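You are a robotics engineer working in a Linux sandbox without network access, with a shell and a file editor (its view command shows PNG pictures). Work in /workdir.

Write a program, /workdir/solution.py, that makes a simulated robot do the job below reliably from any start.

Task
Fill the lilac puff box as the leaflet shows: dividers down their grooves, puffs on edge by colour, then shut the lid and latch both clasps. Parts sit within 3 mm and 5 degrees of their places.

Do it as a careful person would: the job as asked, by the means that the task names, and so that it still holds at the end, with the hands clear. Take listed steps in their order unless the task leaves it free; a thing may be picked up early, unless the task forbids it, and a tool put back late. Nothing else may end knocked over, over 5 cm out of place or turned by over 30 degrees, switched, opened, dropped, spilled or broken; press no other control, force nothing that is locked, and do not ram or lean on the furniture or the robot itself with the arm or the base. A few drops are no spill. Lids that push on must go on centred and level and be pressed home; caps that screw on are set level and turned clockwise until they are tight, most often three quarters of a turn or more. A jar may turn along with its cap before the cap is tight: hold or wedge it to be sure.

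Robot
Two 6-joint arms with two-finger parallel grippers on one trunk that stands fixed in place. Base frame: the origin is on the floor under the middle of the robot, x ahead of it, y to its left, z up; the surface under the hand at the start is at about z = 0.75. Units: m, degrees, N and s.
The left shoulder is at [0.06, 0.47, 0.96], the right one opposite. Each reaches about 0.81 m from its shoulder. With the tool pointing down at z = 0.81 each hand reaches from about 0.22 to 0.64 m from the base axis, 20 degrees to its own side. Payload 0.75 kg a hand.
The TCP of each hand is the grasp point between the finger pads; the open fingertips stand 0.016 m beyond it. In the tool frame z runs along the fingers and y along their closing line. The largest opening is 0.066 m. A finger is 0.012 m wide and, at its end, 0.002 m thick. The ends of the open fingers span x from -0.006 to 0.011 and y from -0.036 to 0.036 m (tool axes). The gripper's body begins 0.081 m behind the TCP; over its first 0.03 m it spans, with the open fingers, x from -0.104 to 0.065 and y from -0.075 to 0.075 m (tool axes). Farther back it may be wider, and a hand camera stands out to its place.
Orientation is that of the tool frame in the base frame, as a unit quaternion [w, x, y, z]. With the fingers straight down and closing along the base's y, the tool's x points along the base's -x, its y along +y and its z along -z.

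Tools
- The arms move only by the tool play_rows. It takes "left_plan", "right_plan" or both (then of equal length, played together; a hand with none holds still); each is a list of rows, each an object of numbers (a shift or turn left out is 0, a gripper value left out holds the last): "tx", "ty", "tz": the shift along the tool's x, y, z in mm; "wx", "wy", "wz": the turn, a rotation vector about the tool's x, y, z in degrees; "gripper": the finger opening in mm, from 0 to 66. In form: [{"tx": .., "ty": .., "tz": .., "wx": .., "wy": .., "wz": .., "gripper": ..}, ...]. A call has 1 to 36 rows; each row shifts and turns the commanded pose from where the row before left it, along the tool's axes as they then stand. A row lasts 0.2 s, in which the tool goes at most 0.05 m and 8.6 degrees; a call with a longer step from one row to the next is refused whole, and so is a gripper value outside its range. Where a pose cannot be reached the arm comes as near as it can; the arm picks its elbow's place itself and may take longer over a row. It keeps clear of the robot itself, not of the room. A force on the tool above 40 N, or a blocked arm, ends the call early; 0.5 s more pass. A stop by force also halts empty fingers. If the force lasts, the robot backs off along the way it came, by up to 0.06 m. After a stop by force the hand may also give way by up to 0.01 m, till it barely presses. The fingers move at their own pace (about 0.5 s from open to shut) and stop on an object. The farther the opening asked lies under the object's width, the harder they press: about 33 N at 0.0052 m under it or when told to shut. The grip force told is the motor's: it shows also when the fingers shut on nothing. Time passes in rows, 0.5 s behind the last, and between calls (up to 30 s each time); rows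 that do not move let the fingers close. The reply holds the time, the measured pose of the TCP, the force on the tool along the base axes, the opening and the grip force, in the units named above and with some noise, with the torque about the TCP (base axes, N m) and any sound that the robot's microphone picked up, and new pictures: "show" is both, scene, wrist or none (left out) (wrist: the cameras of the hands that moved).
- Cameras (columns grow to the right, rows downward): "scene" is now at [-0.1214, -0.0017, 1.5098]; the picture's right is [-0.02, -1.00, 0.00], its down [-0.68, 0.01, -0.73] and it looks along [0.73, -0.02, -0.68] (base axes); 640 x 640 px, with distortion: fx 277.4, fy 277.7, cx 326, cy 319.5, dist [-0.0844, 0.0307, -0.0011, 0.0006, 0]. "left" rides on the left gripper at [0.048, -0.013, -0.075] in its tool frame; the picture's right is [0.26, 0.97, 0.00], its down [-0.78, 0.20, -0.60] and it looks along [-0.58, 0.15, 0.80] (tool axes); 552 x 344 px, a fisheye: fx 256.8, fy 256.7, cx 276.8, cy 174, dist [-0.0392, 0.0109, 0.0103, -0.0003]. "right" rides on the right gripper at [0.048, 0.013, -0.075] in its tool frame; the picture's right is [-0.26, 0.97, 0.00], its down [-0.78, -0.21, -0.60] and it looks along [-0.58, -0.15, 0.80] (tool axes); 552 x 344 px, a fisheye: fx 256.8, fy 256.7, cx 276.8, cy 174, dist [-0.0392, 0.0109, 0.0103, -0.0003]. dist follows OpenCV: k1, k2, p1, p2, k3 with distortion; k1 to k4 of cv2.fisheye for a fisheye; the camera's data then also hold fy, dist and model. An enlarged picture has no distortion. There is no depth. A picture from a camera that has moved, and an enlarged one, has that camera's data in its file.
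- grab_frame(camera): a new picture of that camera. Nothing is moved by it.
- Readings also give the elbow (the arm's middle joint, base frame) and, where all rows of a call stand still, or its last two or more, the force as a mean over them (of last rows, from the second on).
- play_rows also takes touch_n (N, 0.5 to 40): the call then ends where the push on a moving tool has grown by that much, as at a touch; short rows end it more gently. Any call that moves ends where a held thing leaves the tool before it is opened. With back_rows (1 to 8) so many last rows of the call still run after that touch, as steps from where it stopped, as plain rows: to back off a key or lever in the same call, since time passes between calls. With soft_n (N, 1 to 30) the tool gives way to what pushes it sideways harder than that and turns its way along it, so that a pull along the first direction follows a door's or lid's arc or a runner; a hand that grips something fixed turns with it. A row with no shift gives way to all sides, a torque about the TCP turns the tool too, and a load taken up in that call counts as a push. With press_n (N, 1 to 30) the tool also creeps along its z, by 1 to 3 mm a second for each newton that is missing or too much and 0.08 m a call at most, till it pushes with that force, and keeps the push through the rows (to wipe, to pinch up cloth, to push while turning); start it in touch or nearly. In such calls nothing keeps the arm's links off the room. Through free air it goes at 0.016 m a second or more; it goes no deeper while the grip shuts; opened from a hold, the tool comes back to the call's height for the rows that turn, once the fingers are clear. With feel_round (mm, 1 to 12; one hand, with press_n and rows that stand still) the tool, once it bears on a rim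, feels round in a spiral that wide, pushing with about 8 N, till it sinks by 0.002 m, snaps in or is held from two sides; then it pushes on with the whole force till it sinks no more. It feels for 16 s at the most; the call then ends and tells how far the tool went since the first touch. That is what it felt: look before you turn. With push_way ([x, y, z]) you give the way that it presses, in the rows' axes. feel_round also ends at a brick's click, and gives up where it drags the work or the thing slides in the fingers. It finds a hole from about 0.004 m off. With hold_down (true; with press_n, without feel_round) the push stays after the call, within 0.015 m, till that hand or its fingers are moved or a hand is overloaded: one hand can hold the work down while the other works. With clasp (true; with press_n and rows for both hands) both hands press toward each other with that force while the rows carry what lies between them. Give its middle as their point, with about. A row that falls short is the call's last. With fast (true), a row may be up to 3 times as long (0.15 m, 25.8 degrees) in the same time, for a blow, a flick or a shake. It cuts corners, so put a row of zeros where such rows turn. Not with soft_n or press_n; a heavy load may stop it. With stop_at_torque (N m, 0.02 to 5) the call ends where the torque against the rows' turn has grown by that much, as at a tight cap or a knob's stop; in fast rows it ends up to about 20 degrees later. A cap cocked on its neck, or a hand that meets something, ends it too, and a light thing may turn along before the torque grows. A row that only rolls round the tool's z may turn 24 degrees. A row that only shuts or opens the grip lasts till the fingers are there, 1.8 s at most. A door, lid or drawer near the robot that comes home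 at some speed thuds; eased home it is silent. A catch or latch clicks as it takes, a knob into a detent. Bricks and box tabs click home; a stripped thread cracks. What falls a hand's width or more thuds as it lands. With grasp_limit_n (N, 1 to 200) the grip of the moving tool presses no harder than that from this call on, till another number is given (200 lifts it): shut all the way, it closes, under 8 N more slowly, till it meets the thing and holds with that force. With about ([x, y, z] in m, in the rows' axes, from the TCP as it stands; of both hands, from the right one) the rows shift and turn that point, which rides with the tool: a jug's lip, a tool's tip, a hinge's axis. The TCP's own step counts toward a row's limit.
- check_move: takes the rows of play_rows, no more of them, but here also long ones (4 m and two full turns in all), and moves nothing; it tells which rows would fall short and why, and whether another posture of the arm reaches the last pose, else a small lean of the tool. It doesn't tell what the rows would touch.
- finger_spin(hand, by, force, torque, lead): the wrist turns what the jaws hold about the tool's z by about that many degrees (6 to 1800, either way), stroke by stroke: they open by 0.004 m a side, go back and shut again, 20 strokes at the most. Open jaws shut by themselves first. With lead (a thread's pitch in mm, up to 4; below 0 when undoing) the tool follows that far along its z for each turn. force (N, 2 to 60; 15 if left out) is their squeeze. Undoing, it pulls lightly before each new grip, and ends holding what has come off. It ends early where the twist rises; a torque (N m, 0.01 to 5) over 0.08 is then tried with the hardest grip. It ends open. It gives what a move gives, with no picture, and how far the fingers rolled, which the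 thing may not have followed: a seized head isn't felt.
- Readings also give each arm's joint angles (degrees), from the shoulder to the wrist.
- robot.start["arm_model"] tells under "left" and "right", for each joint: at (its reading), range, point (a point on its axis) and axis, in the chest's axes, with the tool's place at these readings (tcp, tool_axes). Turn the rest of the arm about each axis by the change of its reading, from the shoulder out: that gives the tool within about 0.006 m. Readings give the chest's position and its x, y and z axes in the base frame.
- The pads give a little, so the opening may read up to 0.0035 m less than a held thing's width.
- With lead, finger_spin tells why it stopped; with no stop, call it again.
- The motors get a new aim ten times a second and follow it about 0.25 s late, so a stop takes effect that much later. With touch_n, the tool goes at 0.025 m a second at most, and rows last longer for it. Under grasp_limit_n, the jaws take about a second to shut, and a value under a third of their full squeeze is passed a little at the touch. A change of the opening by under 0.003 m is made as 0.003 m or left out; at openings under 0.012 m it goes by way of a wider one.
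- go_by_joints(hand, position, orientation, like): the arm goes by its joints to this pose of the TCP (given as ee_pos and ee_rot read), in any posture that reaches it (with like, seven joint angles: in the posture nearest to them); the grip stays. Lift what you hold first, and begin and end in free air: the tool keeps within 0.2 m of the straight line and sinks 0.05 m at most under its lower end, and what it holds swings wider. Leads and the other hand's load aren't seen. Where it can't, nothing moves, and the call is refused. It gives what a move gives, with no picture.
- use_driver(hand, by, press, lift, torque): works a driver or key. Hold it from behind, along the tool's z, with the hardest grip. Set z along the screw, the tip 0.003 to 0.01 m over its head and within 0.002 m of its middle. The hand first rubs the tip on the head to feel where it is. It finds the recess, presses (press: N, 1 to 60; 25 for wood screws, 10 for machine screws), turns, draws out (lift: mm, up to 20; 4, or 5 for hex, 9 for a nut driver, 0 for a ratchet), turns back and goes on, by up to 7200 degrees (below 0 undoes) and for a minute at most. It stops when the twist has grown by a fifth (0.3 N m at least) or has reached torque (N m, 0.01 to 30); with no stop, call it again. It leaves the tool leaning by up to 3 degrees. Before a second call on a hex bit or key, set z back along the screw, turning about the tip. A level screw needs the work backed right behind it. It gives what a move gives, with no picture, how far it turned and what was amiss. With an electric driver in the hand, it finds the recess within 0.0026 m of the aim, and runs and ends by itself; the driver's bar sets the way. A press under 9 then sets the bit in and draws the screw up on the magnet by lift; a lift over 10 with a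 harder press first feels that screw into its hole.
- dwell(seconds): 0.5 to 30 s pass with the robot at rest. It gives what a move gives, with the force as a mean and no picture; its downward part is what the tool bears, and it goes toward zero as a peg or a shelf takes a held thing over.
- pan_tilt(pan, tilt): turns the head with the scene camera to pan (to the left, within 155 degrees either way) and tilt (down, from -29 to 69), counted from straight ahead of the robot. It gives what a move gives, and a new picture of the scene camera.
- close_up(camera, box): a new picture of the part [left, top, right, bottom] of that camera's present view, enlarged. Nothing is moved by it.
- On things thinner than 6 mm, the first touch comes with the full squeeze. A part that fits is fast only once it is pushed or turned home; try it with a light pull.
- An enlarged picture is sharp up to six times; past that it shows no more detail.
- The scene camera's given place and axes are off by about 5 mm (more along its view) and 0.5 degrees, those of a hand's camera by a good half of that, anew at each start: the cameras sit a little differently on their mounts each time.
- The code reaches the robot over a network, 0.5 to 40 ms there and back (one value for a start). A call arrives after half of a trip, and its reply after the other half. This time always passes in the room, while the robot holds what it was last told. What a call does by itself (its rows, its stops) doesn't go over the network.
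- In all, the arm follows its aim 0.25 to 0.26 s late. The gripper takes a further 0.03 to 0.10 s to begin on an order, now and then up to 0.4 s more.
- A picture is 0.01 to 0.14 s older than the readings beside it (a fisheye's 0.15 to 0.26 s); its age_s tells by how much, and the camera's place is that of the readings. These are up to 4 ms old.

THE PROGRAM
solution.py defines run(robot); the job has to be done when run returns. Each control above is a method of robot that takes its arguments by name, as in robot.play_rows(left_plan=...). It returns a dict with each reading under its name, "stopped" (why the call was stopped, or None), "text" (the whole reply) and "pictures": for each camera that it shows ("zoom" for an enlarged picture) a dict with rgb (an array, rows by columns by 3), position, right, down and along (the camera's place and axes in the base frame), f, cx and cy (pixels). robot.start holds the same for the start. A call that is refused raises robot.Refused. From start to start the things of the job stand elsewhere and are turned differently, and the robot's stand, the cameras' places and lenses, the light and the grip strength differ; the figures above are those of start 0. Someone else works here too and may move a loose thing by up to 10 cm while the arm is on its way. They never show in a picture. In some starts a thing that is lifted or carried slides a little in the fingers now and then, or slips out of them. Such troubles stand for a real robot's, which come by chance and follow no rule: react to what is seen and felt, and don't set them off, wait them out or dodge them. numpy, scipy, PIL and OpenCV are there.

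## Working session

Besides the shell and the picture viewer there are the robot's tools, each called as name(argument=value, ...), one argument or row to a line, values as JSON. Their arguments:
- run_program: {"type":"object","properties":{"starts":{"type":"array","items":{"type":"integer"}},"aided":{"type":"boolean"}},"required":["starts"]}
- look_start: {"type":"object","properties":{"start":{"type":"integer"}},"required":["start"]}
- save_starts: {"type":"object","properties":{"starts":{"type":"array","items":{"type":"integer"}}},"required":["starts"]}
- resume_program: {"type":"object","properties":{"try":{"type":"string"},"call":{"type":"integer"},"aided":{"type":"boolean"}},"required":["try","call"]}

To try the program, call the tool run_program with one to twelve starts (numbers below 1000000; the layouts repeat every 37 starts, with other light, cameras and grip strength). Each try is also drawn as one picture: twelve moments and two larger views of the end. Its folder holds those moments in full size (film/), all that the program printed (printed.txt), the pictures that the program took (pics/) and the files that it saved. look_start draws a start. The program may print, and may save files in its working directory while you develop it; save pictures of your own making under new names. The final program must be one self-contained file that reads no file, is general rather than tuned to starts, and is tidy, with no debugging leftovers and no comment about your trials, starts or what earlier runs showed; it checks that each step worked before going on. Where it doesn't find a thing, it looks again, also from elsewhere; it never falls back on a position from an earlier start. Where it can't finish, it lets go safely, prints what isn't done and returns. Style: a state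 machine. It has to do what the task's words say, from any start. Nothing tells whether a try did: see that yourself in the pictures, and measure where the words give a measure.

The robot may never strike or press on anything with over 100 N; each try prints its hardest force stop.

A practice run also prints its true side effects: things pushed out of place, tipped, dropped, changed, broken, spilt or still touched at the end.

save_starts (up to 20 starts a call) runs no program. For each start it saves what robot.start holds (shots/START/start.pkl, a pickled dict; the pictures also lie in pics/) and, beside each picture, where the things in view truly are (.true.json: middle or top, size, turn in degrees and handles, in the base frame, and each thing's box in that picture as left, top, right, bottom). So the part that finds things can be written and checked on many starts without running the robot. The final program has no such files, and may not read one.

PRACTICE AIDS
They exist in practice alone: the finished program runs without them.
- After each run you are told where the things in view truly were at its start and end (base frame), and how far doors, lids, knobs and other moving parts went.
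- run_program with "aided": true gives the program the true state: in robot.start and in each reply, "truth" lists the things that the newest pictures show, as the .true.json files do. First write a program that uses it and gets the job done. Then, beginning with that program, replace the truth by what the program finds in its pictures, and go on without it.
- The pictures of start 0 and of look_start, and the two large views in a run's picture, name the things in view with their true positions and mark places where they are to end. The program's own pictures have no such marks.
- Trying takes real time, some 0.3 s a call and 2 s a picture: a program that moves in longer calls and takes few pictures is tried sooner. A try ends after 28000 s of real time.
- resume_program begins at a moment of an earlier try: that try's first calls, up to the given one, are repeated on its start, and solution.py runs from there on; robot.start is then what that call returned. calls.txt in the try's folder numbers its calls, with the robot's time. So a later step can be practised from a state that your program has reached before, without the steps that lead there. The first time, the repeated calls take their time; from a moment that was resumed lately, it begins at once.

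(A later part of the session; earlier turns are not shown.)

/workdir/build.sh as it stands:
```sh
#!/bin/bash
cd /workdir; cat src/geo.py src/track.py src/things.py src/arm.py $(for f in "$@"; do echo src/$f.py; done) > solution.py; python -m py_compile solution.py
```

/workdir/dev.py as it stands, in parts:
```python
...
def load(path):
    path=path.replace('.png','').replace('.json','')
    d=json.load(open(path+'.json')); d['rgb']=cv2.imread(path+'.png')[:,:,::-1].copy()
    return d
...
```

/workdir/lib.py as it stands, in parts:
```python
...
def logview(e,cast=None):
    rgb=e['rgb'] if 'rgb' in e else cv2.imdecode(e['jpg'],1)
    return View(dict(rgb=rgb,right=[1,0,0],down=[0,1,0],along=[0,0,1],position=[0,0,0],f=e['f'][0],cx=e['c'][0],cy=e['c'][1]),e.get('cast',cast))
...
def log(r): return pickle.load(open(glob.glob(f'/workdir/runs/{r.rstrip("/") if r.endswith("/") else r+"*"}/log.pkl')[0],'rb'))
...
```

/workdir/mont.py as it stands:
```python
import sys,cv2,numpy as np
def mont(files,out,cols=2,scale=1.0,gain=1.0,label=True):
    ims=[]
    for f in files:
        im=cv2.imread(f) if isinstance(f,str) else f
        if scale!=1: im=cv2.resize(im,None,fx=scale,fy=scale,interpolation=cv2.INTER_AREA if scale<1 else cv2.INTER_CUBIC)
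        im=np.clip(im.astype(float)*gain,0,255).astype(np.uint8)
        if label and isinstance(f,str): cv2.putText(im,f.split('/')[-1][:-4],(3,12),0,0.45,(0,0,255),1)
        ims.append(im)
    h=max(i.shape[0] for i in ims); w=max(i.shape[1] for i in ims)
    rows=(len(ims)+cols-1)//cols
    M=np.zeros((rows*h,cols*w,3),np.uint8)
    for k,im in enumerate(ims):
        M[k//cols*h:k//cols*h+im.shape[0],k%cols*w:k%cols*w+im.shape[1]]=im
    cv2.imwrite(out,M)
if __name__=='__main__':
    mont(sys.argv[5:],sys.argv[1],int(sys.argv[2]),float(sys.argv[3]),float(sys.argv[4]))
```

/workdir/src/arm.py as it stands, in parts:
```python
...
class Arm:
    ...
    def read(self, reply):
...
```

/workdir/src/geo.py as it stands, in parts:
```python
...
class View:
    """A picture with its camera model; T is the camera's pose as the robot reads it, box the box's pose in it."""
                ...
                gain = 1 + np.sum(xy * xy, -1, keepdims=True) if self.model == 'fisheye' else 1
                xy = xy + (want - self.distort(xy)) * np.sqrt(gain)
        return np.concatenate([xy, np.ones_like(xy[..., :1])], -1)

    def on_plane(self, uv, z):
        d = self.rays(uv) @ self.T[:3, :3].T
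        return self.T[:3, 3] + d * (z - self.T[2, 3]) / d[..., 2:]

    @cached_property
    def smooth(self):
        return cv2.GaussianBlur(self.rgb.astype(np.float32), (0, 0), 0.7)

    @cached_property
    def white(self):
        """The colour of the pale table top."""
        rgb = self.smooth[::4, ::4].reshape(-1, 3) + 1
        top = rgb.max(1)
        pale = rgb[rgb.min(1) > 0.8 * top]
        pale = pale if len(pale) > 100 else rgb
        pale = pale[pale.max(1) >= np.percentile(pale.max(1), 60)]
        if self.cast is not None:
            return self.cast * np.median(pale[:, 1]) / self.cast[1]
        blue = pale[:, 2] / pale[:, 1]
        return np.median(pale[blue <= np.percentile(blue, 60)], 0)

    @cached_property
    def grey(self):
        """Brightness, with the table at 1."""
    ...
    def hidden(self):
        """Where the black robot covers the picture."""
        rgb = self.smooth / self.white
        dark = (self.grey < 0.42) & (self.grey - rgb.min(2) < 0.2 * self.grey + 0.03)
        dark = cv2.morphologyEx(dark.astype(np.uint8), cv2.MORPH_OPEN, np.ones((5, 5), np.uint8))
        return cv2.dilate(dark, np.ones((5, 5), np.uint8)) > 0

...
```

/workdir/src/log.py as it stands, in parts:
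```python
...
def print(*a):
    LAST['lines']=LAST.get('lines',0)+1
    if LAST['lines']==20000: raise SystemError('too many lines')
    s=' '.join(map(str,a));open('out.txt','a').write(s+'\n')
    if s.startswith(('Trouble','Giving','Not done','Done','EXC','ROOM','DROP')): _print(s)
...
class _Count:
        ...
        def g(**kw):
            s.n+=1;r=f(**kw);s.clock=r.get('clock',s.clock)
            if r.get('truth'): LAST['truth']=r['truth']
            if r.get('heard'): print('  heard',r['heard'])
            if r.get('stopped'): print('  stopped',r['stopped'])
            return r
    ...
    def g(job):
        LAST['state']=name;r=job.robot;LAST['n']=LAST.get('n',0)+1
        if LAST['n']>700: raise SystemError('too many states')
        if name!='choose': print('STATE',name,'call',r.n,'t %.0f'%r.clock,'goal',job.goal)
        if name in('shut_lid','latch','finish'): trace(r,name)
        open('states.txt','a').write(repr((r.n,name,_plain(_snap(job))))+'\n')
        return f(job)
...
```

View /workdir/v/a.png

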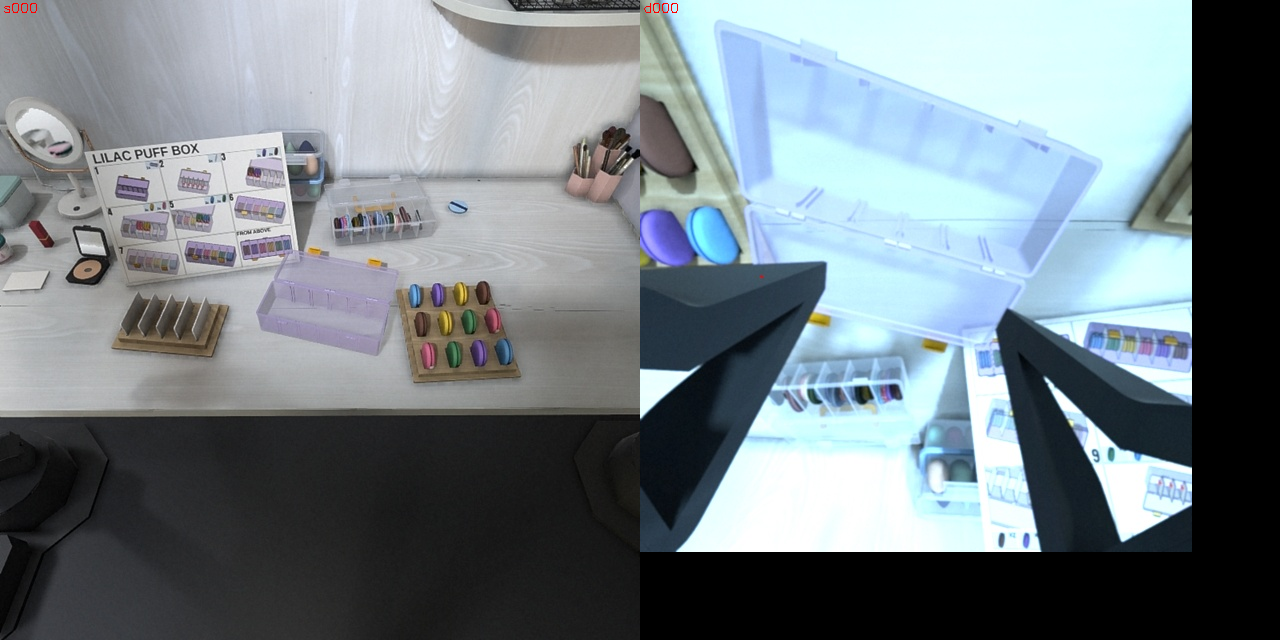

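```bash
cd /workdir && cat > t56.py <<'E'
from lib import *
L=log('042_start23/');v=logview(L[0]);print(v.white,[v.smooth[y,x] for x,y in((300,30),(450,100),(200,500),(500,280),(250,150))])
def table(v):
    rgb=v.smooth[::4,::4].reshape(-1,3)+1;g=rgb.sum(1);return np.median(rgb[g>np.percentile(g,70)],0)
R=[]
for i in range(37):
    o=''
    for n in('left','right','scene'):
        v=View(load(f'shots/{i}/pics/000_{n}.png'));t=table(v);o+='   %s g%3.0f r %.2f b %.2f | w %.2f %.2f'%(n[0],t[1],t[0]/t[1],t[2]/t[1],v.white[0]/v.white[1],v.white[2]/v.white[1])
    print('%2d'%i,o)
E
python t56.py; python mont.py v/a.png 3 0.8 1 runs/042_start23/pics/000_left.png runs/042_start23/pics/000_right.png $(ls runs/042_start23/pics/*zoom.png | sed -n 2p)
```

```text
[91.67 99.84 91.02] [array([119.7, 150.7, 175.7], dtype=float32), array([118.22, 149.18, 173.59], dtype=float32), array([133.41, 168.98, 198.76], dtype=float32), array([118.38, 148.65, 175.11], dtype=float32), array([ 96.29, 117.29, 149.24], dtype=float32)]
 0    l g169 r 1.03 b 0.97 | w 1.03 0.96   r g143 r 0.98 b 0.97 | w 0.99 0.95   s g117 r 1.01 b 0.97 | w 1.02 0.95
 1    l g171 r 0.98 b 1.00 | w 0.98 0.99   r g122 r 0.96 b 0.97 | w 0.97 0.95   s g132 r 1.01 b 0.98 | w 1.01 0.95
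 2    l g153 r 1.02 b 0.95 | w 1.02 0.94   r g134 r 0.95 b 1.01 | w 0.95 0.97   s g121 r 0.97 b 0.97 | w 0.97 0.96
 3    l g116 r 0.99 b 0.95 | w 0.99 0.94   r g119 r 0.99 b 0.96 | w 0.99 0.95   s g125 r 0.94 b 0.99 | w 0.94 0.97
 4    l g173 r 1.00 b 0.99 | w 1.00 0.98   r g133 r 0.98 b 1.04 | w 0.97 1.00   s g106 r 1.01 b 0.96 | w 1.02 0.94
 5    l g149 r 0.96 b 0.98 | w 0.97 0.97   r g159 r 0.96 b 0.98 | w 0.97 0.96   s g122 r 0.98 b 1.00 | w 0.99 0.97
 6    l g120 r 1.05 b 0.92 | w 1.05 0.91   r g127 r 1.02 b 0.97 | w 1.02 0.92   s g132 r 1.03 b 0.92 | w 1.04 0.90
 7    l g146 r 0.95 b 1.00 | w 0.95 1.00   r g150 r 0.94 b 1.05 | w 0.94 1.01   s g118 r 0.93 b 1.04 | w 0.94 1.02
 8    l g151 r 0.97 b 1.00 | w 0.97 0.99   r g114 r 1.00 b 0.98 | w 1.01 0.97   s g134 r 1.00 b 0.97 | w 1.00 0.95
 9    l g158 r 0.99 b 0.97 | w 1.01 0.94   r g128 r 0.95 b 1.00 | w 0.95 0.98   s g117 r 0.97 b 0.99 | w 0.98 0.96
10    l g112 r 1.03 b 0.98 | w 1.03 0.96   r g108 r 1.04 b 0.97 | w 1.04 0.95   s g113 r 1.02 b 0.98 | w 1.03 0.93
11    l g145 r 0.99 b 1.01 | w 0.99 1.00   r g140 r 0.97 b 1.02 | w 0.98 1.01   s g134 r 0.99 b 0.99 | w 0.98 0.96
12    l g124 r 1.00 b 0.93 | w 1.00 0.92   r g111 r 0.98 b 1.01 | w 0.97 0.95   s g158 r 0.97 b 0.89 | w 0.97 0.88
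13    l g126 r 1.01 b 1.02 | w 1.00 0.98   r g150 r 0.97 b 1.04 | w 0.96 0.99   s g131 r 0.92 b 1.02 | w 0.93 0.98
14    l g152 r 1.00 b 0.96 | w 1.00 0.96   r g166 r 1.00 b 0.98 | w 1.00 0.97   s g127 r 0.96 b 0.99 | w 1.00 0.92
15    l g184 r 0.94 b 1.02 | w 0.95 0.99   r g127 r 0.98 b 0.99 | w 0.98 0.97   s g124 r 0.98 b 0.96 | w 0.99 0.95
16    l g120 r 1.05 b 0.95 | w 1.06 0.93   r g121 r 1.03 b 0.96 | w 1.03 0.95   s g127 r 1.02 b 0.95 | w 1.03 0.90
17    l g136 r 0.97 b 1.01 | w 0.96 0.99   r g141 r 1.00 b 0.98 | w 1.00 0.96   s g128 r 0.95 b 1.02 | w 0.96 0.98
18    l g155 r 0.99 b 0.96 | w 0.99 0.94   r g108 r 1.01 b 0.97 | w 1.01 0.94   s g116 r 0.97 b 0.97 | w 0.97 0.92
19    l g141 r 1.04 b 0.95 | w 1.04 0.94   r g135 r 1.00 b 1.00 | w 1.00 0.98   s g106 r 0.99 b 0.90 | w 0.99 0.87
20    l g128 r 0.93 b 1.06 | w 0.93 1.05   r g125 r 0.96 b 1.07 | w 0.96 1.04   s g128 r 0.93 b 1.05 | w 0.94 1.03
21    l g126 r 0.94 b 1.05 | w 0.94 1.04   r g160 r 0.99 b 1.01 | w 0.99 1.00   s g134 r 1.05 b 0.93 | w 1.06 0.90
22    l g120 r 1.01 b 0.99 | w 1.01 0.97   r g155 r 1.05 b 0.99 | w 1.04 0.94   s g130 r 0.97 b 1.01 | w 0.98 0.99
23    l g152 r 0.80 b 1.15 | w 0.92 0.91   r g157 r 1.01 b 1.01 | w 1.02 1.01   s g155 r 0.99 b 0.99 | w 0.99 0.99
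24    l g113 r 1.02 b 0.99 | w 1.03 0.97   r g107 r 0.96 b 1.06 | w 0.96 1.02   s g 92 r 0.94 b 1.04 | w 0.96 0.98
25    l g150 r 0.99 b 0.99 | w 1.00 0.96   r g145 r 0.98 b 1.02 | w 0.98 1.00   s g117 r 0.99 b 1.03 | w 1.01 0.97
26    l g120 r 0.96 b 1.00 | w 0.96 0.98   r g136 r 0.97 b 1.04 | w 0.96 1.00   s g128 r 1.00 b 0.94 | w 1.02 0.89
27    l g107 r 0.97 b 1.04 | w 0.97 1.03   r g128 r 0.94 b 1.02 | w 0.94 1.01   s g115 r 0.93 b 1.04 | w 0.93 1.01
28    l g162 r 0.99 b 0.96 | w 1.00 0.95   r g106 r 0.95 b 1.03 | w 0.95 1.02   s g111 r 0.98 b 0.99 | w 0.98 0.97
29    l g131 r 1.01 b 0.96 | w 1.02 0.93   r g121 r 0.99 b 1.01 | w 0.99 0.98   s g122 r 1.04 b 0.95 | w 1.04 0.93
30    l g134 r 1.02 b 0.97 | w 1.03 0.96   r g112 r 1.03 b 1.00 | w 1.03 0.97   s g110 r 0.98 b 1.01 | w 0.99 0.97
31    l g149 r 0.99 b 1.02 | w 1.00 0.99   r g133 r 0.95 b 1.04 | w 0.95 1.01   s g135 r 0.99 b 0.97 | w 0.99 0.93
32    l g163 r 0.98 b 0.99 | w 0.97 0.98   r g135 r 0.97 b 1.01 | w 0.96 0.98   s g128 r 0.94 b 0.98 | w 0.95 0.95
33    l g147 r 0.98 b 1.01 | w 0.98 0.99   r g118 r 0.99 b 1.01 | w 0.99 0.99   s g149 r 0.98 b 1.03 | w 1.01 0.97
34    l g143 r 0.99 b 1.02 | w 0.99 1.01   r g129 r 0.99 b 1.00 | w 0.99 0.98   s g104 r 0.97 b 1.03 | w 0.98 1.01
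35    l g148 r 0.99 b 1.01 | w 0.99 0.99   r g117 r 1.01 b 1.01 | w 1.01 0.97   s g118 r 0.97 b 1.00 | w 0.98 0.97
36    l g142 r 0.96 b 1.05 | w 0.97 1.03   r g121 r 0.99 b 1.09 | w 0.98 1.03   s g134 r 0.97 b 1.05 | w 0.98 1.02
```

View /workdir/v/a.png

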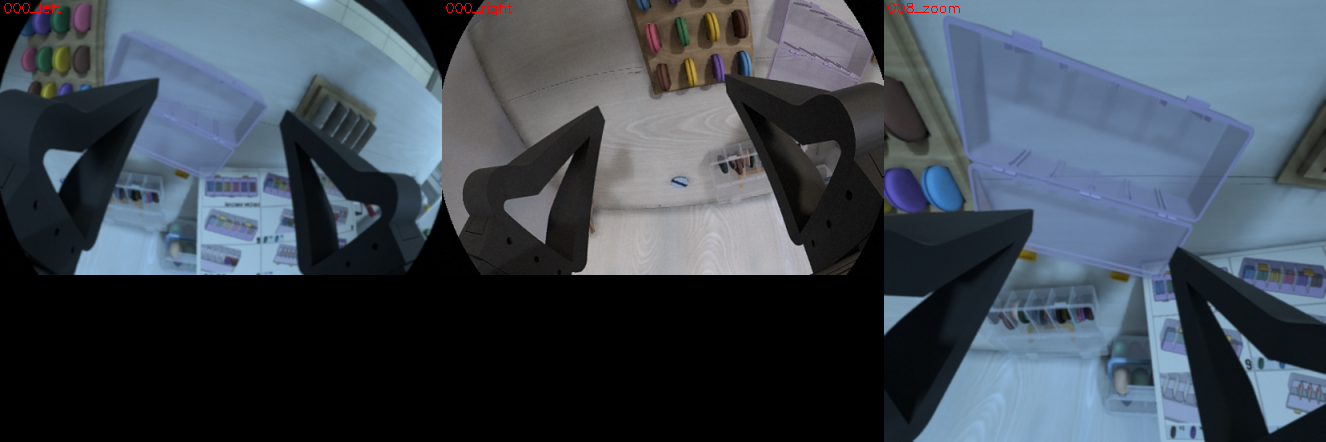

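```bash
cd /workdir && python - <<'E'
s=open('src/geo.py').read()
a=s.index('        rgb = self.smooth[::4, ::4].reshape(-1, 3) + 1');b=s.index('    @cached_property\n    def grey')
s=s[:a]+'''        rgb = self.smooth[::4, ::4].reshape(-1, 3) + 1
        cast = np.median(rgb[rgb.sum(1) >= np.percentile(rgb.sum(1), 70)], 0) if self.cast is None else self.cast
        top = (rgb / cast).max(1)
        pale = (rgb / cast).min(1) > 0.8 * top
        pale |= pale.sum() < 100
        table = rgb[pale & (top >= np.percentile(top[pale], 60))]
        if self.cast is not None:
            return cast * np.median(table[:, 1]) / cast[1]
        blue = table[:, 2] / table[:, 1]
        return np.median(table[blue <= np.percentile(blue, 60)], 0)

'''+s[b:]
open('src/geo.py','w').write(s)
E
python t56.py | sed -n '1,4p;24,26p'
```

```text
[119.93 151.1  175.36] [array([119.7, 150.7, 175.7], dtype=float32), array([118.22, 149.18, 173.59], dtype=float32), array([133.41, 168.98, 198.76], dtype=float32), array([118.38, 148.65, 175.11], dtype=float32), array([ 96.29, 117.29, 149.24], dtype=float32)]
 0    l g169 r 1.03 b 0.97 | w 1.03 0.96   r g143 r 0.98 b 0.97 | w 0.99 0.96   s g117 r 1.01 b 0.97 | w 1.02 0.95
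 1    l g171 r 0.98 b 1.00 | w 0.98 0.99   r g122 r 0.96 b 0.97 | w 0.97 0.95   s g132 r 1.01 b 0.98 | w 1.01 0.95
 2    l g153 r 1.02 b 0.95 | w 1.02 0.94   r g134 r 0.95 b 1.01 | w 0.96 0.98   s g121 r 0.97 b 0.97 | w 0.97 0.96
22    l g120 r 1.01 b 0.99 | w 1.01 0.97   r g155 r 1.05 b 0.99 | w 1.04 0.94   s g130 r 0.97 b 1.01 | w 0.98 0.99
23    l g152 r 0.80 b 1.15 | w 0.80 1.13   r g157 r 1.01 b 1.01 | w 1.02 1.01   s g155 r 0.99 b 0.99 | w 0.99 0.99
24    l g113 r 1.02 b 0.99 | w 1.03 0.97   r g107 r 0.96 b 1.06 | w 0.96 1.02   s g 92 r 0.94 b 1.04 | w 0.96 0.98
```

save_starts(
  starts=[200,201,202,203,204,205,206,207,208,209,210,211,212,213,214,215,216,217,218,219],
)

```text
shots/200: start.pkl, pics/000_scene.true.json, pics/000_right.true.json, pics/000_left.true.json
shots/201: start.pkl, pics/000_scene.true.json, pics/000_right.true.json, pics/000_left.true.json
shots/202: start.pkl, pics/000_scene.true.json, pics/000_right.true.json, pics/000_left.true.json
shots/203: start.pkl, pics/000_scene.true.json, pics/000_right.true.json, pics/000_left.true.json
shots/204: start.pkl, pics/000_scene.true.json, pics/000_right.true.json, pics/000_left.true.json
shots/205: start.pkl, pics/000_scene.true.json, pics/000_right.true.json, pics/000_left.true.json
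shots/206: start.pkl, pics/000_scene.true.json, pics/000_right.true.json, pics/000_left.true.json
shots/207: start.pkl, pics/000_scene.true.json, pics/000_right.true.json, pics/000_left.true.json
shots/208: start.pkl, pics/000_scene.true.json, pics/000_right.true.json, pics/000_left.true.json
shots/209: start.pkl, pics/000_scene.true.json, pics/000_right.true.json, pics/000_left.true.json
shots/210: start.pkl, pics/000_scene.true.json, pics/000_right.true.json, pics/000_left.true.json
shots/211: start.pkl, pics/000_scene.true.json, pics/000_right.true.json, pics/000_left.true.json
shots/212: start.pkl, pics/000_scene.true.json, pics/000_right.true.json, pics/000_left.true.json
shots/213: start.pkl, pics/000_scene.true.json, pics/000_right.true.json, pics/000_left.true.json
shots/214: start.pkl, pics/000_scene.true.json, pics/000_right.true.json, pics/000_left.true.json
shots/215: start.pkl, pics/000_scene.true.json, pics/000_right.true.json, pics/000_left.true.json
shots/216: start.pkl, pics/000_scene.true.json, pics/000_right.true.json, pics/000_left.true.json
shots/217: start.pkl, pics/000_scene.true.json, pics/000_right.true.json, pics/000_left.true.json
shots/218: start.pkl, pics/000_scene.true.json, pics/000_right.true.json, pics/000_left.true.json
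shots/219: start.pkl, pics/000_scene.true.json, pics/000_right.true.json, pics/000_left.true.json
```

save_starts(
  starts=[220,221,222,223,224,225,226,227,228,229,230,231,232,233,234,235,236,237,238,239],
)

```text
shots/220: start.pkl, pics/000_scene.true.json, pics/000_right.true.json, pics/000_left.true.json
shots/221: start.pkl, pics/000_scene.true.json, pics/000_right.true.json, pics/000_left.true.json
shots/222: start.pkl, pics/000_scene.true.json, pics/000_right.true.json, pics/000_left.true.json
shots/223: start.pkl, pics/000_scene.true.json, pics/000_right.true.json, pics/000_left.true.json
shots/224: start.pkl, pics/000_scene.true.json, pics/000_right.true.json, pics/000_left.true.json
shots/225: start.pkl, pics/000_scene.true.json, pics/000_right.true.json, pics/000_left.true.json
shots/226: start.pkl, pics/000_scene.true.json, pics/000_right.true.json, pics/000_left.true.json
shots/227: start.pkl, pics/000_scene.true.json, pics/000_right.true.json, pics/000_left.true.json
shots/228: start.pkl, pics/000_scene.true.json, pics/000_right.true.json, pics/000_left.true.json
shots/229: start.pkl, pics/000_scene.true.json, pics/000_right.true.json, pics/000_left.true.json
shots/230: start.pkl, pics/000_scene.true.json, pics/000_right.true.json, pics/000_left.true.json
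shots/231: start.pkl, pics/000_scene.true.json, pics/000_right.true.json, pics/000_left.true.json
shots/232: start.pkl, pics/000_scene.true.json, pics/000_right.true.json, pics/000_left.true.json
shots/233: start.pkl, pics/000_scene.true.json, pics/000_right.true.json, pics/000_left.true.json
shots/234: start.pkl, pics/000_scene.true.json, pics/000_right.true.json, pics/000_left.true.json
shots/235: start.pkl, pics/000_scene.true.json, pics/000_right.true.json, pics/000_left.true.json
shots/236: start.pkl, pics/000_scene.true.json, pics/000_right.true.json, pics/000_left.true.json
shots/237: start.pkl, pics/000_scene.true.json, pics/000_right.true.json, pics/000_left.true.json
shots/238: start.pkl, pics/000_scene.true.json, pics/000_right.true.json, pics/000_left.true.json
shots/239: start.pkl, pics/000_scene.true.json, pics/000_right.true.json, pics/000_left.true.json
```

save_starts(
  starts=[240,241,242,243,244,245,246,247,248,249,250,251,252,253,254,255,256,257,258,259],
)

```text
shots/240: start.pkl, pics/000_scene.true.json, pics/000_right.true.json, pics/000_left.true.json
shots/241: start.pkl, pics/000_scene.true.json, pics/000_right.true.json, pics/000_left.true.json
shots/242: start.pkl, pics/000_scene.true.json, pics/000_right.true.json, pics/000_left.true.json
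shots/243: start.pkl, pics/000_scene.true.json, pics/000_right.true.json, pics/000_left.true.json
shots/244: start.pkl, pics/000_scene.true.json, pics/000_right.true.json, pics/000_left.true.json
shots/245: start.pkl, pics/000_scene.true.json, pics/000_right.true.json, pics/000_left.true.json
shots/246: start.pkl, pics/000_scene.true.json, pics/000_right.true.json, pics/000_left.true.json
shots/247: start.pkl, pics/000_scene.true.json, pics/000_right.true.json, pics/000_left.true.json
shots/248: start.pkl, pics/000_scene.true.json, pics/000_right.true.json, pics/000_left.true.json
shots/249: start.pkl, pics/000_scene.true.json, pics/000_right.true.json, pics/000_left.true.json
shots/250: start.pkl, pics/000_scene.true.json, pics/000_right.true.json, pics/000_left.true.json
shots/251: start.pkl, pics/000_scene.true.json, pics/000_right.true.json, pics/000_left.true.json
shots/252: start.pkl, pics/000_scene.true.json, pics/000_right.true.json, pics/000_left.true.json
shots/253: start.pkl, pics/000_scene.true.json, pics/000_right.true.json, pics/000_left.true.json
shots/254: start.pkl, pics/000_scene.true.json, pics/000_right.true.json, pics/000_left.true.json
shots/255: start.pkl, pics/000_scene.true.json, pics/000_right.true.json, pics/000_left.true.json
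shots/256: start.pkl, pics/000_scene.true.json, pics/000_right.true.json, pics/000_left.true.json
shots/257: start.pkl, pics/000_scene.true.json, pics/000_right.true.json, pics/000_left.true.json
shots/258: start.pkl, pics/000_scene.true.json, pics/000_right.true.json, pics/000_left.true.json
shots/259: start.pkl, pics/000_scene.true.json, pics/000_right.true.json, pics/000_left.true.json
```

save_starts(
  starts=[260,261,262,263,264,265,266,267,268,269,270,271,272,273,274,275,276,277,278,279],
)

```text
shots/260: start.pkl, pics/000_scene.true.json, pics/000_right.true.json, pics/000_left.true.json
shots/261: start.pkl, pics/000_scene.true.json, pics/000_right.true.json, pics/000_left.true.json
shots/262: start.pkl, pics/000_scene.true.json, pics/000_right.true.json, pics/000_left.true.json
shots/263: start.pkl, pics/000_scene.true.json, pics/000_right.true.json, pics/000_left.true.json
shots/264: start.pkl, pics/000_scene.true.json, pics/000_right.true.json, pics/000_left.true.json
shots/265: start.pkl, pics/000_scene.true.json, pics/000_right.true.json, pics/000_left.true.json
shots/266: start.pkl, pics/000_scene.true.json, pics/000_right.true.json, pics/000_left.true.json
shots/267: start.pkl, pics/000_scene.true.json, pics/000_right.true.json, pics/000_left.true.json
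shots/268: start.pkl, pics/000_scene.true.json, pics/000_right.true.json, pics/000_left.true.json
shots/269: start.pkl, pics/000_scene.true.json, pics/000_right.true.json, pics/000_left.true.json
shots/270: start.pkl, pics/000_scene.true.json, pics/000_right.true.json, pics/000_left.true.json
shots/271: start.pkl, pics/000_scene.true.json, pics/000_right.true.json, pics/000_left.true.json
shots/272: start.pkl, pics/000_scene.true.json, pics/000_right.true.json, pics/000_left.true.json
shots/273: start.pkl, pics/000_scene.true.json, pics/000_right.true.json, pics/000_left.true.json
shots/274: start.pkl, pics/000_scene.true.json, pics/000_right.true.json, pics/000_left.true.json
shots/275: start.pkl, pics/000_scene.true.json, pics/000_right.true.json, pics/000_left.true.json
shots/276: start.pkl, pics/000_scene.true.json, pics/000_right.true.json, pics/000_left.true.json
shots/277: start.pkl, pics/000_scene.true.json, pics/000_right.true.json, pics/000_left.true.json
shots/278: start.pkl, pics/000_scene.true.json, pics/000_right.true.json, pics/000_left.true.json
shots/279: start.pkl, pics/000_scene.true.json, pics/000_right.true.json, pics/000_left.true.json
```

save_starts(
  starts=[280,281,282,283,284,285,286,287,288,289,290,291,292,293,294,295,296,297,298,299],
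)

```text
shots/280: start.pkl, pics/000_scene.true.json, pics/000_right.true.json, pics/000_left.true.json
shots/281: start.pkl, pics/000_scene.true.json, pics/000_right.true.json, pics/000_left.true.json
shots/282: start.pkl, pics/000_scene.true.json, pics/000_right.true.json, pics/000_left.true.json
shots/283: start.pkl, pics/000_scene.true.json, pics/000_right.true.json, pics/000_left.true.json
shots/284: start.pkl, pics/000_scene.true.json, pics/000_right.true.json, pics/000_left.true.json
shots/285: start.pkl, pics/000_scene.true.json, pics/000_right.true.json, pics/000_left.true.json
shots/286: start.pkl, pics/000_scene.true.json, pics/000_right.true.json, pics/000_left.true.json
shots/287: start.pkl, pics/000_scene.true.json, pics/000_right.true.json, pics/000_left.true.json
shots/288: start.pkl, pics/000_scene.true.json, pics/000_right.true.json, pics/000_left.true.json
shots/289: start.pkl, pics/000_scene.true.json, pics/000_right.true.json, pics/000_left.true.json
shots/290: start.pkl, pics/000_scene.true.json, pics/000_right.true.json, pics/000_left.true.json
shots/291: start.pkl, pics/000_scene.true.json, pics/000_right.true.json, pics/000_left.true.json
shots/292: start.pkl, pics/000_scene.true.json, pics/000_right.true.json, pics/000_left.true.json
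shots/293: start.pkl, pics/000_scene.true.json, pics/000_right.true.json, pics/000_left.true.json
shots/294: start.pkl, pics/000_scene.true.json, pics/000_right.true.json, pics/000_left.true.json
shots/295: start.pkl, pics/000_scene.true.json, pics/000_right.true.json, pics/000_left.true.json
shots/296: start.pkl, pics/000_scene.true.json, pics/000_right.true.json, pics/000_left.true.json
shots/297: start.pkl, pics/000_scene.true.json, pics/000_right.true.json, pics/000_left.true.json
shots/298: start.pkl, pics/000_scene.true.json, pics/000_right.true.json, pics/000_left.true.json
shots/299: start.pkl, pics/000_scene.true.json, pics/000_right.true.json, pics/000_left.true.json
```

```bash
cd /workdir && cat > t57.py <<'E'
from lib import *
R=[]
for i in list(range(37))+list(range(200,300)):
    for n in('left','right','scene'):
        v=View(load(f'shots/{i}/pics/000_{n}.png'));w=v.white;g=v.rgb[...,1].astype(np.float32)
        flat=(abs(v.grey-1)<0.2);lap=cv2.Laplacian(g,cv2.CV_32F);noise=np.median(abs(lap[flat]))/w[1]
        gm=lambda s:np.percentile(np.hypot(*np.gradient(cv2.GaussianBlur(g,(0,0),s))),99.5)
        sat=(v.rgb.max(2)>=253).mean();black=np.percentile(g[v.hidden],70)/w[1] if v.hidden.any() else 1
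        R.append((i,n[0],w[1],w[0]/w[1],w[2]/w[1],noise*100,gm(0.5)/gm(2.5),sat*100,black))
for k,name in enumerate('bright red blue noise sharp sat black'.split(),2):
    for cam in('lr','s'):
        S=sorted((r for r in R if r[1] in cam),key=lambda r:r[k]);print(name,cam,'med %.2f'%S[len(S)//2][k],'|',' '.join('%d%s %.2f'%(r[0],r[1],r[k]) for r in S[:4]),'|',' '.join('%d%s %.2f'%(r[0],r[1],r[k]) for r in S[-4:]))
E
python t57.py
```

```text
bright lr med 132.00 | 215r 100.04 28r 101.71 234r 102.39 8r 102.54 | 0l 170.66 242l 173.16 4l 178.08 15l 186.38
bright s med 120.12 | 24s 91.41 210s 93.77 34s 97.20 236s 99.25 | 234s 158.37 12s 162.06 212s 163.57 279s 166.23
red lr med 0.99 | 23l 0.80 282r 0.90 226r 0.91 200l 0.91 | 213r 1.07 209l 1.07 227l 1.08 267l 1.09
red s med 0.99 | 217s 0.90 282s 0.91 245s 0.91 253s 0.91 | 207s 1.08 237s 1.09 240s 1.11 247s 1.14
blue lr med 0.98 | 215l 0.89 281l 0.89 210l 0.90 227l 0.90 | 229r 1.05 282r 1.07 230l 1.08 23l 1.13
blue s med 0.96 | 215s 0.81 203s 0.84 281s 0.85 225s 0.85 | 269s 1.05 299s 1.05 236s 1.06 282s 1.06
noise lr med 2.50 | 210l 1.21 291l 1.28 23l 1.29 21r 1.30 | 215r 5.00 298l 5.02 3r 5.11 295r 5.22
noise s med 2.69 | 239s 1.29 225s 1.29 277s 1.38 255s 1.44 | 243s 4.91 248s 5.23 249s 5.43 227s 5.45
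sharp lr med 2.48 | 202r 1.89 14r 1.91 282r 1.93 23l 1.93 | 226l 3.15 224l 3.18 281l 3.19 15l 3.39
sharp s med 2.71 | 297s 2.26 12s 2.30 287s 2.32 242s 2.35 | 232s 3.12 218s 3.19 8s 3.21 243s 3.21
sat lr med 0.00 | 0r 0.00 1r 0.00 2l 0.00 2r 0.00 | 1l 0.87 202l 0.94 15l 1.06 242l 1.14
sat s med 0.00 | 0s 0.00 3s 0.00 5s 0.00 7s 0.00 | 279s 0.19 295s 0.23 208s 0.39 212s 0.89
black lr med 0.23 | 238l 0.17 284l 0.18 213l 0.18 216l 0.18 | 260l 0.27 268r 0.28 9r 0.28 25r 0.28
black s med 0.24 | 19s 0.18 263s 0.19 234s 0.19 12s 0.19 | 270s 0.28 276s 0.29 253s 0.30 257s 0.30
```

```bash
cd /workdir; grep -n "SEEN\|CORRECT\|TRACE\|TRUE\|LID\|LATCH\|Trouble" runs/042_start29/out.txt | cut -c1-150
```

```text
129:SEEN left 1 [-1.2 -0.8  0. ] [-0.6  0.  -0.3]
151:SEEN left 0 [ 0.3 -0.7  0. ] [-0.3  0.  -0.6]
153:SEEN left 1 [-1.4 -0.8  0. ] [-0.9  0.  -0.4]
175:SEEN left 3 [-0.5  0.7  0. ] [-0.  -0.   0.2]
197:SEEN left 2 [-1.   0.7  0. ] [0.2 0.  0.3]
199:SEEN left 3 [-0.5  0.9  0. ] [-0.2 -0.   0. ]
225:SEEN left 5 [1.  0.3 0. ] [0.4 0.  0. ]
249:SEEN left 4 [0.8 0.3 0. ] [ 0.2 -0.  -0.1]
251:SEEN left 5 [0.7 0.1 0. ] [ 0.1  0.  -0.1]
277:SEEN left 7 [0.2 0.4 0. ] [1.3 0.  0.3]
289:Trouble: the yellow puff has left the fingers
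314:SEEN left 2 [-0.5 -0.2  0. ] [ 0.8 -0.   0.5]
316:SEEN left 3 [-0.  -0.3  0. ] [ 0.1 -0.   0.1]
320:SEEN left 4 [ 1.4 -0.7  0. ] [ 0.3 -0.   0. ]
322:SEEN left 5 [ 1.4 -0.8  0. ] [ 0.2  0.  -0.1]
326:SEEN left 7 [ 2.2 -0.7  0. ] [ 1.3 -0.   1. ]
350:SEEN left 6 [-0.9 -2.9  0. ] [0.5 0.  0.2]
352:SEEN left 7 [ 0.7 -1.3  0. ] [ 0.7 -0.   0.1]
354:CORRECT 6 [-0.9 -2.9  0. ] [0.5 0.  0.2]
365:SEEN left 6 [-0.1  0.1  0. ] [ 0.7 -0.   0.3]
367:SEEN left 7 [ 0.9 -1.5  0. ] [ 0.8 -0.  -0.2]
369:CORRECT 7 [ 0.9 -1.5  0. ] [ 0.8 -0.  -0.2]
380:SEEN left 6 [-0.4  0.9  0. ] [ 1.3  0.  -0.5]
382:SEEN left 7 [-1.   1.2  0. ] [ 0.8  0.  -0.2]
408:SEEN left 8 [-1.8  1.5  0. ] [0.8 0.  0.1]
410:CORRECT 8 [-1.8  1.5  0. ] [0.8 0.  0.1]
421:SEEN left 8 [ 0.1 -0.8  0. ] [0.3 0.  0.4]
441:SEEN right 8 [-0.2 -0.3  0. ] [-0.2  0.   0.4]
443:SEEN right 9 [-0.2  0.9  0. ] [-0.5  0.   0.2]
460:SEEN right 10 [ 1.1 -0.5  0. ] [-0.8 -0.  -0.4]
483:SEEN right 10 [ 1.  -0.9  0. ] [-0.5 -0.  -0.3]
485:SEEN right 11 [-0.2 -0.1  0. ] [-0.4  0.   0.2]
487:TRACE shut_lid box [384. 119. 779.] 28.7 tilt 0 div 1.0 puffs 0 -1 -0 0 2 2 1 -0 2 1 mean 0.7
488:LID right (58, -46, -80) 5.81882022915364
493:TRACE latch box [378. 132. 779.] 32.2 tilt 0 div 0.6 puffs -0 -2 -2 -1 1 1 0 -1 0 1 mean -0.2
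494:LATCH 0 left 10 1.0
515:TRACE latch box [380. 134. 779.] 31.8 tilt 0 div 0.2 puffs -0 -1 -1 -1 1 1 -1 -1 0 0 mean -0.3
516:LATCH 1 right 10 1.0
538:TRACE finish box [387. 141. 779.] 32.8 tilt 0 div 0.5 puffs -1 -3 -2 -1 1 1 0 -1 0 -0 mean -0.6
540:TRUE mean of dividers [ 0.52 -0.75  0.  ]
541:TRUE D0 [-0.  -1.1  0. ] 0 0
542:TRUE D1 [ 0.6 -0.3  0. ] 0 0
543:TRUE D2 [ 0.8 -0.4  0. ] 0 0
544:TRUE D3 [0.1 0.  0. ] 0 0
545:TRUE D4 [ 0.2 -0.1  0. ] 0 0
546:TRUE P0 [-0.8 -1.6  0. ] 0 90
547:TRUE P1 [-2.7 -1.8  0. ] 0 90
548:TRUE P2 [-2.3 -0.7  0. ] 1 90
549:TRUE P3 [-1.5 -0.2  0. ] 0 90
550:TRUE P4 [ 0.6 -0.2  0. ] 0 90
551:TRUE P5 [ 0.9 -0.6  0. ] 0 90
552:TRUE P6 [-0.1  0.3  0. ] 0 90
553:TRUE P7 [-1.5  0.9  0. ] 0 90
554:TRUE P8 [ 0.3 -1.2  0. ] 0 90
555:TRUE P9 [-0.5  0.3  0. ] 0 90
```

```bash
cd /workdir && n=$(grep -n "stopped" runs/042_start21/out.txt | head -1 | cut -d: -f1); sed -n "$((n-14)),$((n+25))p" runs/042_start21/out.txt | cut -c1-170; grep "TRACE\|TRUE" runs/042_start21/out.txt
```

```text
  5    held ok s 1.00 n 88 by [-0.   0.   0.1] [ 0.  0. -0.] at [  1.5 -89.3  96.6] [-0.1 -7.2  0.5]
    drawn [ 2.7 -2.2  4.4] [-0.5 -0.6  0.1]
  6 l box ok  s 0.72 n 48 moved [ 0.9  1.6 -0.2] tip [ -2.6 -91.1  90.3] [ -0.3 -15.4   0.4]
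  6    held ok s 0.94 n 83 by [-0.9  0.   0. ] [0.  3.4 0. ] at [ -1.  -91.   81.5] [-0.2 -0.5  0. ]
    ends [-45.73  -3.12  23.13  44.26  -3.09  23.85]
STATE seat_divider call 27 t 45 goal 4
  7 l box ok  s 0.83 n 120 moved [ 1.2 -1.8  0. ] tip [ -4.9 -89.1 121.4] [ -0.4 -21.7   0.6]
  7    held ok s 1.00 n 88 by [ 0.3  0.  -0. ] [ 0.  -0.5 -0. ] at [ -2.1 -89.1 112.9] [-0.2 -7.2  0.3]
  8 l box ok  s 0.94 n 90 moved [ 1.5  0.3 -0.2] tip [ -3.  -88.9 102.6] [  0.1 -22.    0.3]
  8    held ok s 1.00 n 88 by [-0.   0.   0.1] [ 0.  0. -0.] at [ -0.2 -88.7  94.2] [ 0.3 -7.5 -0. ]
    drawn [-1.3  2.7 -2. ] [0.2 0.3 0.2]
  9 l box ok  s 0.51 n 35 moved [0.3 1.3 0.2] tip [ -3.9 -86.9  86.7] [ -0.2 -17.4   0. ]
  9    held NO 0.58 s 0.61 n 54 by [0. 0. 0.] [0. 0. 0.] at [ -1.8 -86.8  78.2] [ 0.  -2.9 -0.3]
    ends [-45.35   1.4   17.9   44.53   0.94  22.47]
  stopped stopped in row 9 (left hand): the force on the tool passed its limit at 45 N (the readings are from after the stop); the commanded pose is now the measured one
Trouble: the left arm was stopped: stopped in row 9 (left hand): the force on the tool passed its limit at 45 N (the readings are from after the stop); the commanded pose
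STATE regroup call 39 t 62 goal 4
STATE survey call 41 t 64 goal 4
  survey tray [ 385.1 -163.5  750. ] [ 0.   0.  23.9]
  survey box [404.  171.4 750. ] [ 0.   0.  -5.1]
  survey rack [456.1 463.8 750. ] [0.  0.  3.8]
STATE seat_divider call 45 t 71 goal 4
  10 l box ok  s 0.85 n 127 moved [-1.7 -3.6 -0.4] tip [  0.9 -86.1 124.2] [ -0.4 -21.3   1.2]
  10    held ok s 1.00 n 87 by [ 0.3 -0.   0.2] [-0.  -1.4 -0. ] at [  3.9 -86.  116. ] [-0.3 -8.3  0.9]
  11 l box ok  s 0.95 n 92 moved [ 1.1  1.1 -0.3] tip [ -1.5 -88.6 103.6] [ -0.  -20.2   0.9]
  11    held ok s 0.99 n 86 by [-0.   0.   0.1] [ 0.  0. -0.] at [  1.2 -88.5  95.4] [ 0.1 -7.2  0.5]
    drawn [-0.8  1.3 -0.9] [0.1 0.2 0.4]
  12 l box ok  s 0.95 n 54 moved [-3.3  3.8 -0.9] tip [ -2.5 -89.1  81.9] [  0.6 -15.6   1.2]
  12    held ok s 0.92 n 80 by [-0.4 -0.   0.7] [-0.   0.1 -0. ] at [ -0.8 -88.9  74.2] [ 0.7 -2.5  0.9]
    ends [-44.61  -1.28  14.33  45.29   0.15  18.2 ]
    depth [0.6 0.4 4.5] [-0.2 -0.1  0.2]
STATE check_divider call 57 t 92 goal 4
  13 l box ok  s 0.65 n 55 moved [-3.7  0.8  0.6] tip [ -0.9 -32.6  84.9] [ -0.6 -12.3  -0.2]
    seated 4 8.439056721964988e-05
STATE fetch_divider call 60 t 96 goal 4
  14 l rack ok {'wide': True} s 1.00 n 151 moved [-19.6   4.6   1.3] tip [ 20.5  -8.4 224.8] [ -1.1 -10.1  -1.3]
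  15 l rack ok  s 0.86 n 137 moved [ 0.9 -0.2 -0.1] tip [  1.4 -38.7 125.4] [  0.2 -12.1   0.3]
  16 l rack ok  s 0.82 n 82 moved [-0.8 -0.4  0. ] tip [ -0.8 -37.1  77. ] [ -0.3 -12.2   0.2]
STATE seat_divider call 71 t 111 goal 3
  17 l box ok  s 0.86 n 146 moved [ 0.3 -3.   0.3] tip [ -3.5 -41.5 121.4] [ -0.4 -18.6  -0.4]
TRACE shut_lid box [381. 175. 779.] -4.3 tilt 0 div 0.5 puffs 2 -1 1 1 2 2 -0 1 0 1 mean 0.9
TRACE latch box [382. 163. 779.] -7.9 tilt 0 div -0.1 puffs 3 0 2 0 2 2 -1 1 -0 0 mean 0.9
TRACE latch box [387. 161. 779.] -8.1 tilt 0 div 0.4 puffs 3 1 3 1 2 2 -0 1 0 1 mean 1.4
TRACE finish box [394. 155. 779.] -7.2 tilt 0 div -0.2 puffs 2 -1 2 1 1 2 -0 1 0 1 mean 0.9
TRUE mean of dividers [-0.22 -0.57  0.  ]
TRUE D0 [ 0.1 -0.8  0. ] 0 0
TRUE D1 [-0.5 -0.2  0. ] 0 0
TRUE D2 [ 0.1 -0.5  0. ] 0 0
TRUE D3 [-0.5  0.1  0. ] 0 0
TRUE D4 [ 0.1 -0.2  0. ] 0 0
TRUE P0 [ 2.3 -1.1  0. ] -1 90
TRUE P1 [-0.6 -0.9  0. ] -1 90
TRUE P2 [ 1.7 -0.5  0. ] -1 90
TRUE P3 [ 0.9 -0.1  0. ] 0 90
TRUE P4 [1.2 0.1 0. ] 0 90
TRUE P5 [ 2.4 -0.3  0. ] 0 90
TRUE P6 [-0.3 -0.4  0. ] 0 90
TRUE P7 [ 1.  -0.8  0. ] -2 90
TRUE P8 [ 0.4 -1.7  0. ] -1 90
TRUE P9 [ 0.7 -2.2  0. ] -1 90
```

```bash
cd /workdir && for r in runs/042_start{4,11,15,16,19,22,24,31,32}; do echo $r; grep "TRACE\|^LID\|^LATCH" $r/out.txt | cut -c1-110 | sed 's/ tilt 0//;s/779.//'; done
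```

```text
runs/042_start4
TRACE shut_lid box [340. 109. ] -8.6 div 0.2 puffs -1 -0 1 0 0 0 -0 -0 -0 -1 mean -0.1
LID left (58, -62, -80) 0.0
TRACE latch box [342. 101. ] -12.1 div 0.3 puffs -1 0 0 0 1 0 -0 1 0 -0 mean 0.1
LATCH 0 left 10 1.0
TRACE latch box [350.  93. ] -13.4 div 0.3 puffs -0 -0 1 1 -0 1 -0 0 -1 -0 mean 0.1
LATCH 1 right 10 1.0
TRACE finish box [355.  96. ] -12.6 div 0.3 puffs -1 -0 -0 1 0 0 -0 0 -1 -2 mean -0.3
runs/042_start11
TRACE shut_lid box [356.  65. ] 20.9 div 0.3 puffs -0 0 0 1 1 2 -1 1 0 0 mean 0.4
LID right (58, -62, -80) 3.0
TRACE latch box [356.  76. ] 24.8 div -0.2 puffs -0 -0 0 1 1 0 -1 1 -0 -0 mean 0.0
LATCH 0 left 10 1.0
TRACE latch box [358.  77. ] 24.0 div -0.2 puffs -2 -1 -0 1 0 1 -1 1 0 0 mean 0.0
LATCH 1 right 10 1.0
TRACE finish box [365.  82. ] 25.4 div -0.2 puffs -1 -0 0 0 0 1 -0 1 -1 -0 mean -0.0
runs/042_start15
TRACE shut_lid box [364.  87. ] -13.5 div 0.4 puffs 1 -1 -1 -0 1 1 -0 -1 -1 0 mean -0.0
LID left (58, -62, -80) 0.0
TRACE latch box [364.  78. ] -16.7 div 0.9 puffs 2 0 0 1 1 1 0 -0 1 0 mean 0.5
LATCH 0 left 10 1.0
TRACE latch box [373.  70. ] -18.4 div 0.1 puffs 1 -1 -1 -0 0 1 -1 -0 -1 -1 mean -0.3
LATCH 1 right 10 1.0
TRACE finish box [376.  73. ] -17.8 div 0.3 puffs 2 0 -0 -0 0 1 0 -1 -0 -0 mean 0.3
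runs/042_start16
TRACE shut_lid box [394.  66. ] -10.4 div 0.8 puffs 1 1 0 -0 1 0 1 1 0 0 mean 0.6
LID left (58, -62, -80) 0.0
TRACE latch box [394.  55. ] -14.1 div 0.4 puffs 0 0 -0 -1 1 -0 1 1 0 0 mean 0.3
LATCH 0 left 10 1.0
TRACE latch box [402.  47. ] -15.4 div 1.1 puffs 2 1 0 -0 1 0 2 1 1 -0 mean 0.9
LATCH 1 right 10 1.0
TRACE finish box [408.  51. ] -15.0 div 0.4 puffs 1 1 -0 -1 1 1 2 0 0 -1 mean 0.3
runs/042_start19
TRACE shut_lid box [360. 117. ] -4.6 div 0.7 puffs 1 1 -0 -1 0 2 1 0 -0 -0 mean 0.5
LID left (58, -62, -80) 0.0
TRACE latch box [361. 101. ] -9.6 div 0.6 puffs 0 0 -1 -1 -0 2 0 0 -0 -0 mean 0.1
LATCH 0 left 10 1.0
TRACE latch box [370.  93. ] -10.9 div 0.5 puffs 1 -0 -0 -1 0 1 0 1 -1 0 mean 0.1
LATCH 1 right 10 1.0
TRACE finish box [374.  97. ] -10.3 div 0.4 puffs 1 0 -0 -1 0 2 0 1 -1 -1 mean 0.1
runs/042_start22
TRACE shut_lid box [347. 108. ] 11.9 div 0.0 puffs -1 -0 -1 -0 0 1 0 1 1 1 mean 0.3
LID right (58, -62, -80) 3.0
TRACE latch box [348. 119. ] 16.3 div 0.6 puffs 0 1 1 0 1 1 1 2 2 0 mean 1.0
LATCH 0 left 10 1.0
TRACE latch box [351. 120. ] 16.3 div -0.3 puffs 0 0 -0 0 0 0 0 1 0 -1 mean 0.2
LATCH 1 right 10 1.0
TRACE finish box [357. 125. ] 16.8 div 0.4 puffs -1 0 -0 -0 1 0 1 2 1 0 mean 0.4
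runs/042_start24
TRACE shut_lid box [368.  90. ] 11.3 div 0.8 puffs 1 1 1 0 2 1 -1 2 2 -1 mean 0.8
LID right (58, -62, -80) 3.0
TRACE latch box [370. 102. ] 15.6 div 0.5 puffs 1 -0 -0 1 2 -1 -1 1 2 -0 mean 0.5
LATCH 0 left 10 1.0
TRACE latch box [373. 100. ] 15.4 div 0.7 puffs 1 1 -0 1 2 -1 -1 1 2 -1 mean 0.6
LATCH 1 right 10 1.0
TRACE finish box [379. 104. ] 16.2 div -0.1 puffs 0 -1 -1 -1 2 -1 -2 1 2 -1 mean -0.1
runs/042_start31
TRACE shut_lid box [485. 134. ] -4.7 div 0.7 puffs 0 1 2 1 1 1 1 1 1 1 mean 1.0
LID left (58, -62, -80) 0.0
TRACE latch box [487. 123. ] -8.5 div 0.2 puffs -0 1 1 1 1 1 -0 0 0 1 mean 0.6
LATCH 0 left 10 1.0
TRACE latch box [495. 120. ] -9.4 div 0.6 puffs -0 1 1 1 1 1 0 1 0 1 mean 0.6
LATCH 1 left 10 1.0
TRACE latch box [503. 114. ] -8.1 div 0.8 puffs 0 1 1 1 1 1 -0 0 0 1 mean 0.7
LATCH 1 left 10 1.0
TRACE finish box [515. 106. ] -6.2 div -0.5 puffs -2 -1 -0 -0 -1 -1 -1 -1 -1 -1 mean -0.8
runs/042_start32
TRACE shut_lid box [322. 175. ] 3.5 div 0.5 puffs 2 1 2 0 2 1 0 -0 0 0 mean 0.9
LID left (58, -70, -80) 0.4444444444444444
TRACE latch box [326. 164. ] -0.7 div 1.1 puffs 3 2 2 0 3 2 0 0 2 1 mean 1.4
LATCH 0 left 10 1.0
TRACE latch box [333. 161. ] -1.0 div 0.7 puffs 2 1 3 -0 2 2 0 0 1 0 mean 1.1
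LATCH 1 right 10 1.0
TRACE finish box [338. 166. ] -0.7 div 0.3 puffs 2 -0 1 -1 2 1 0 -1 1 -0 mean 0.4
```

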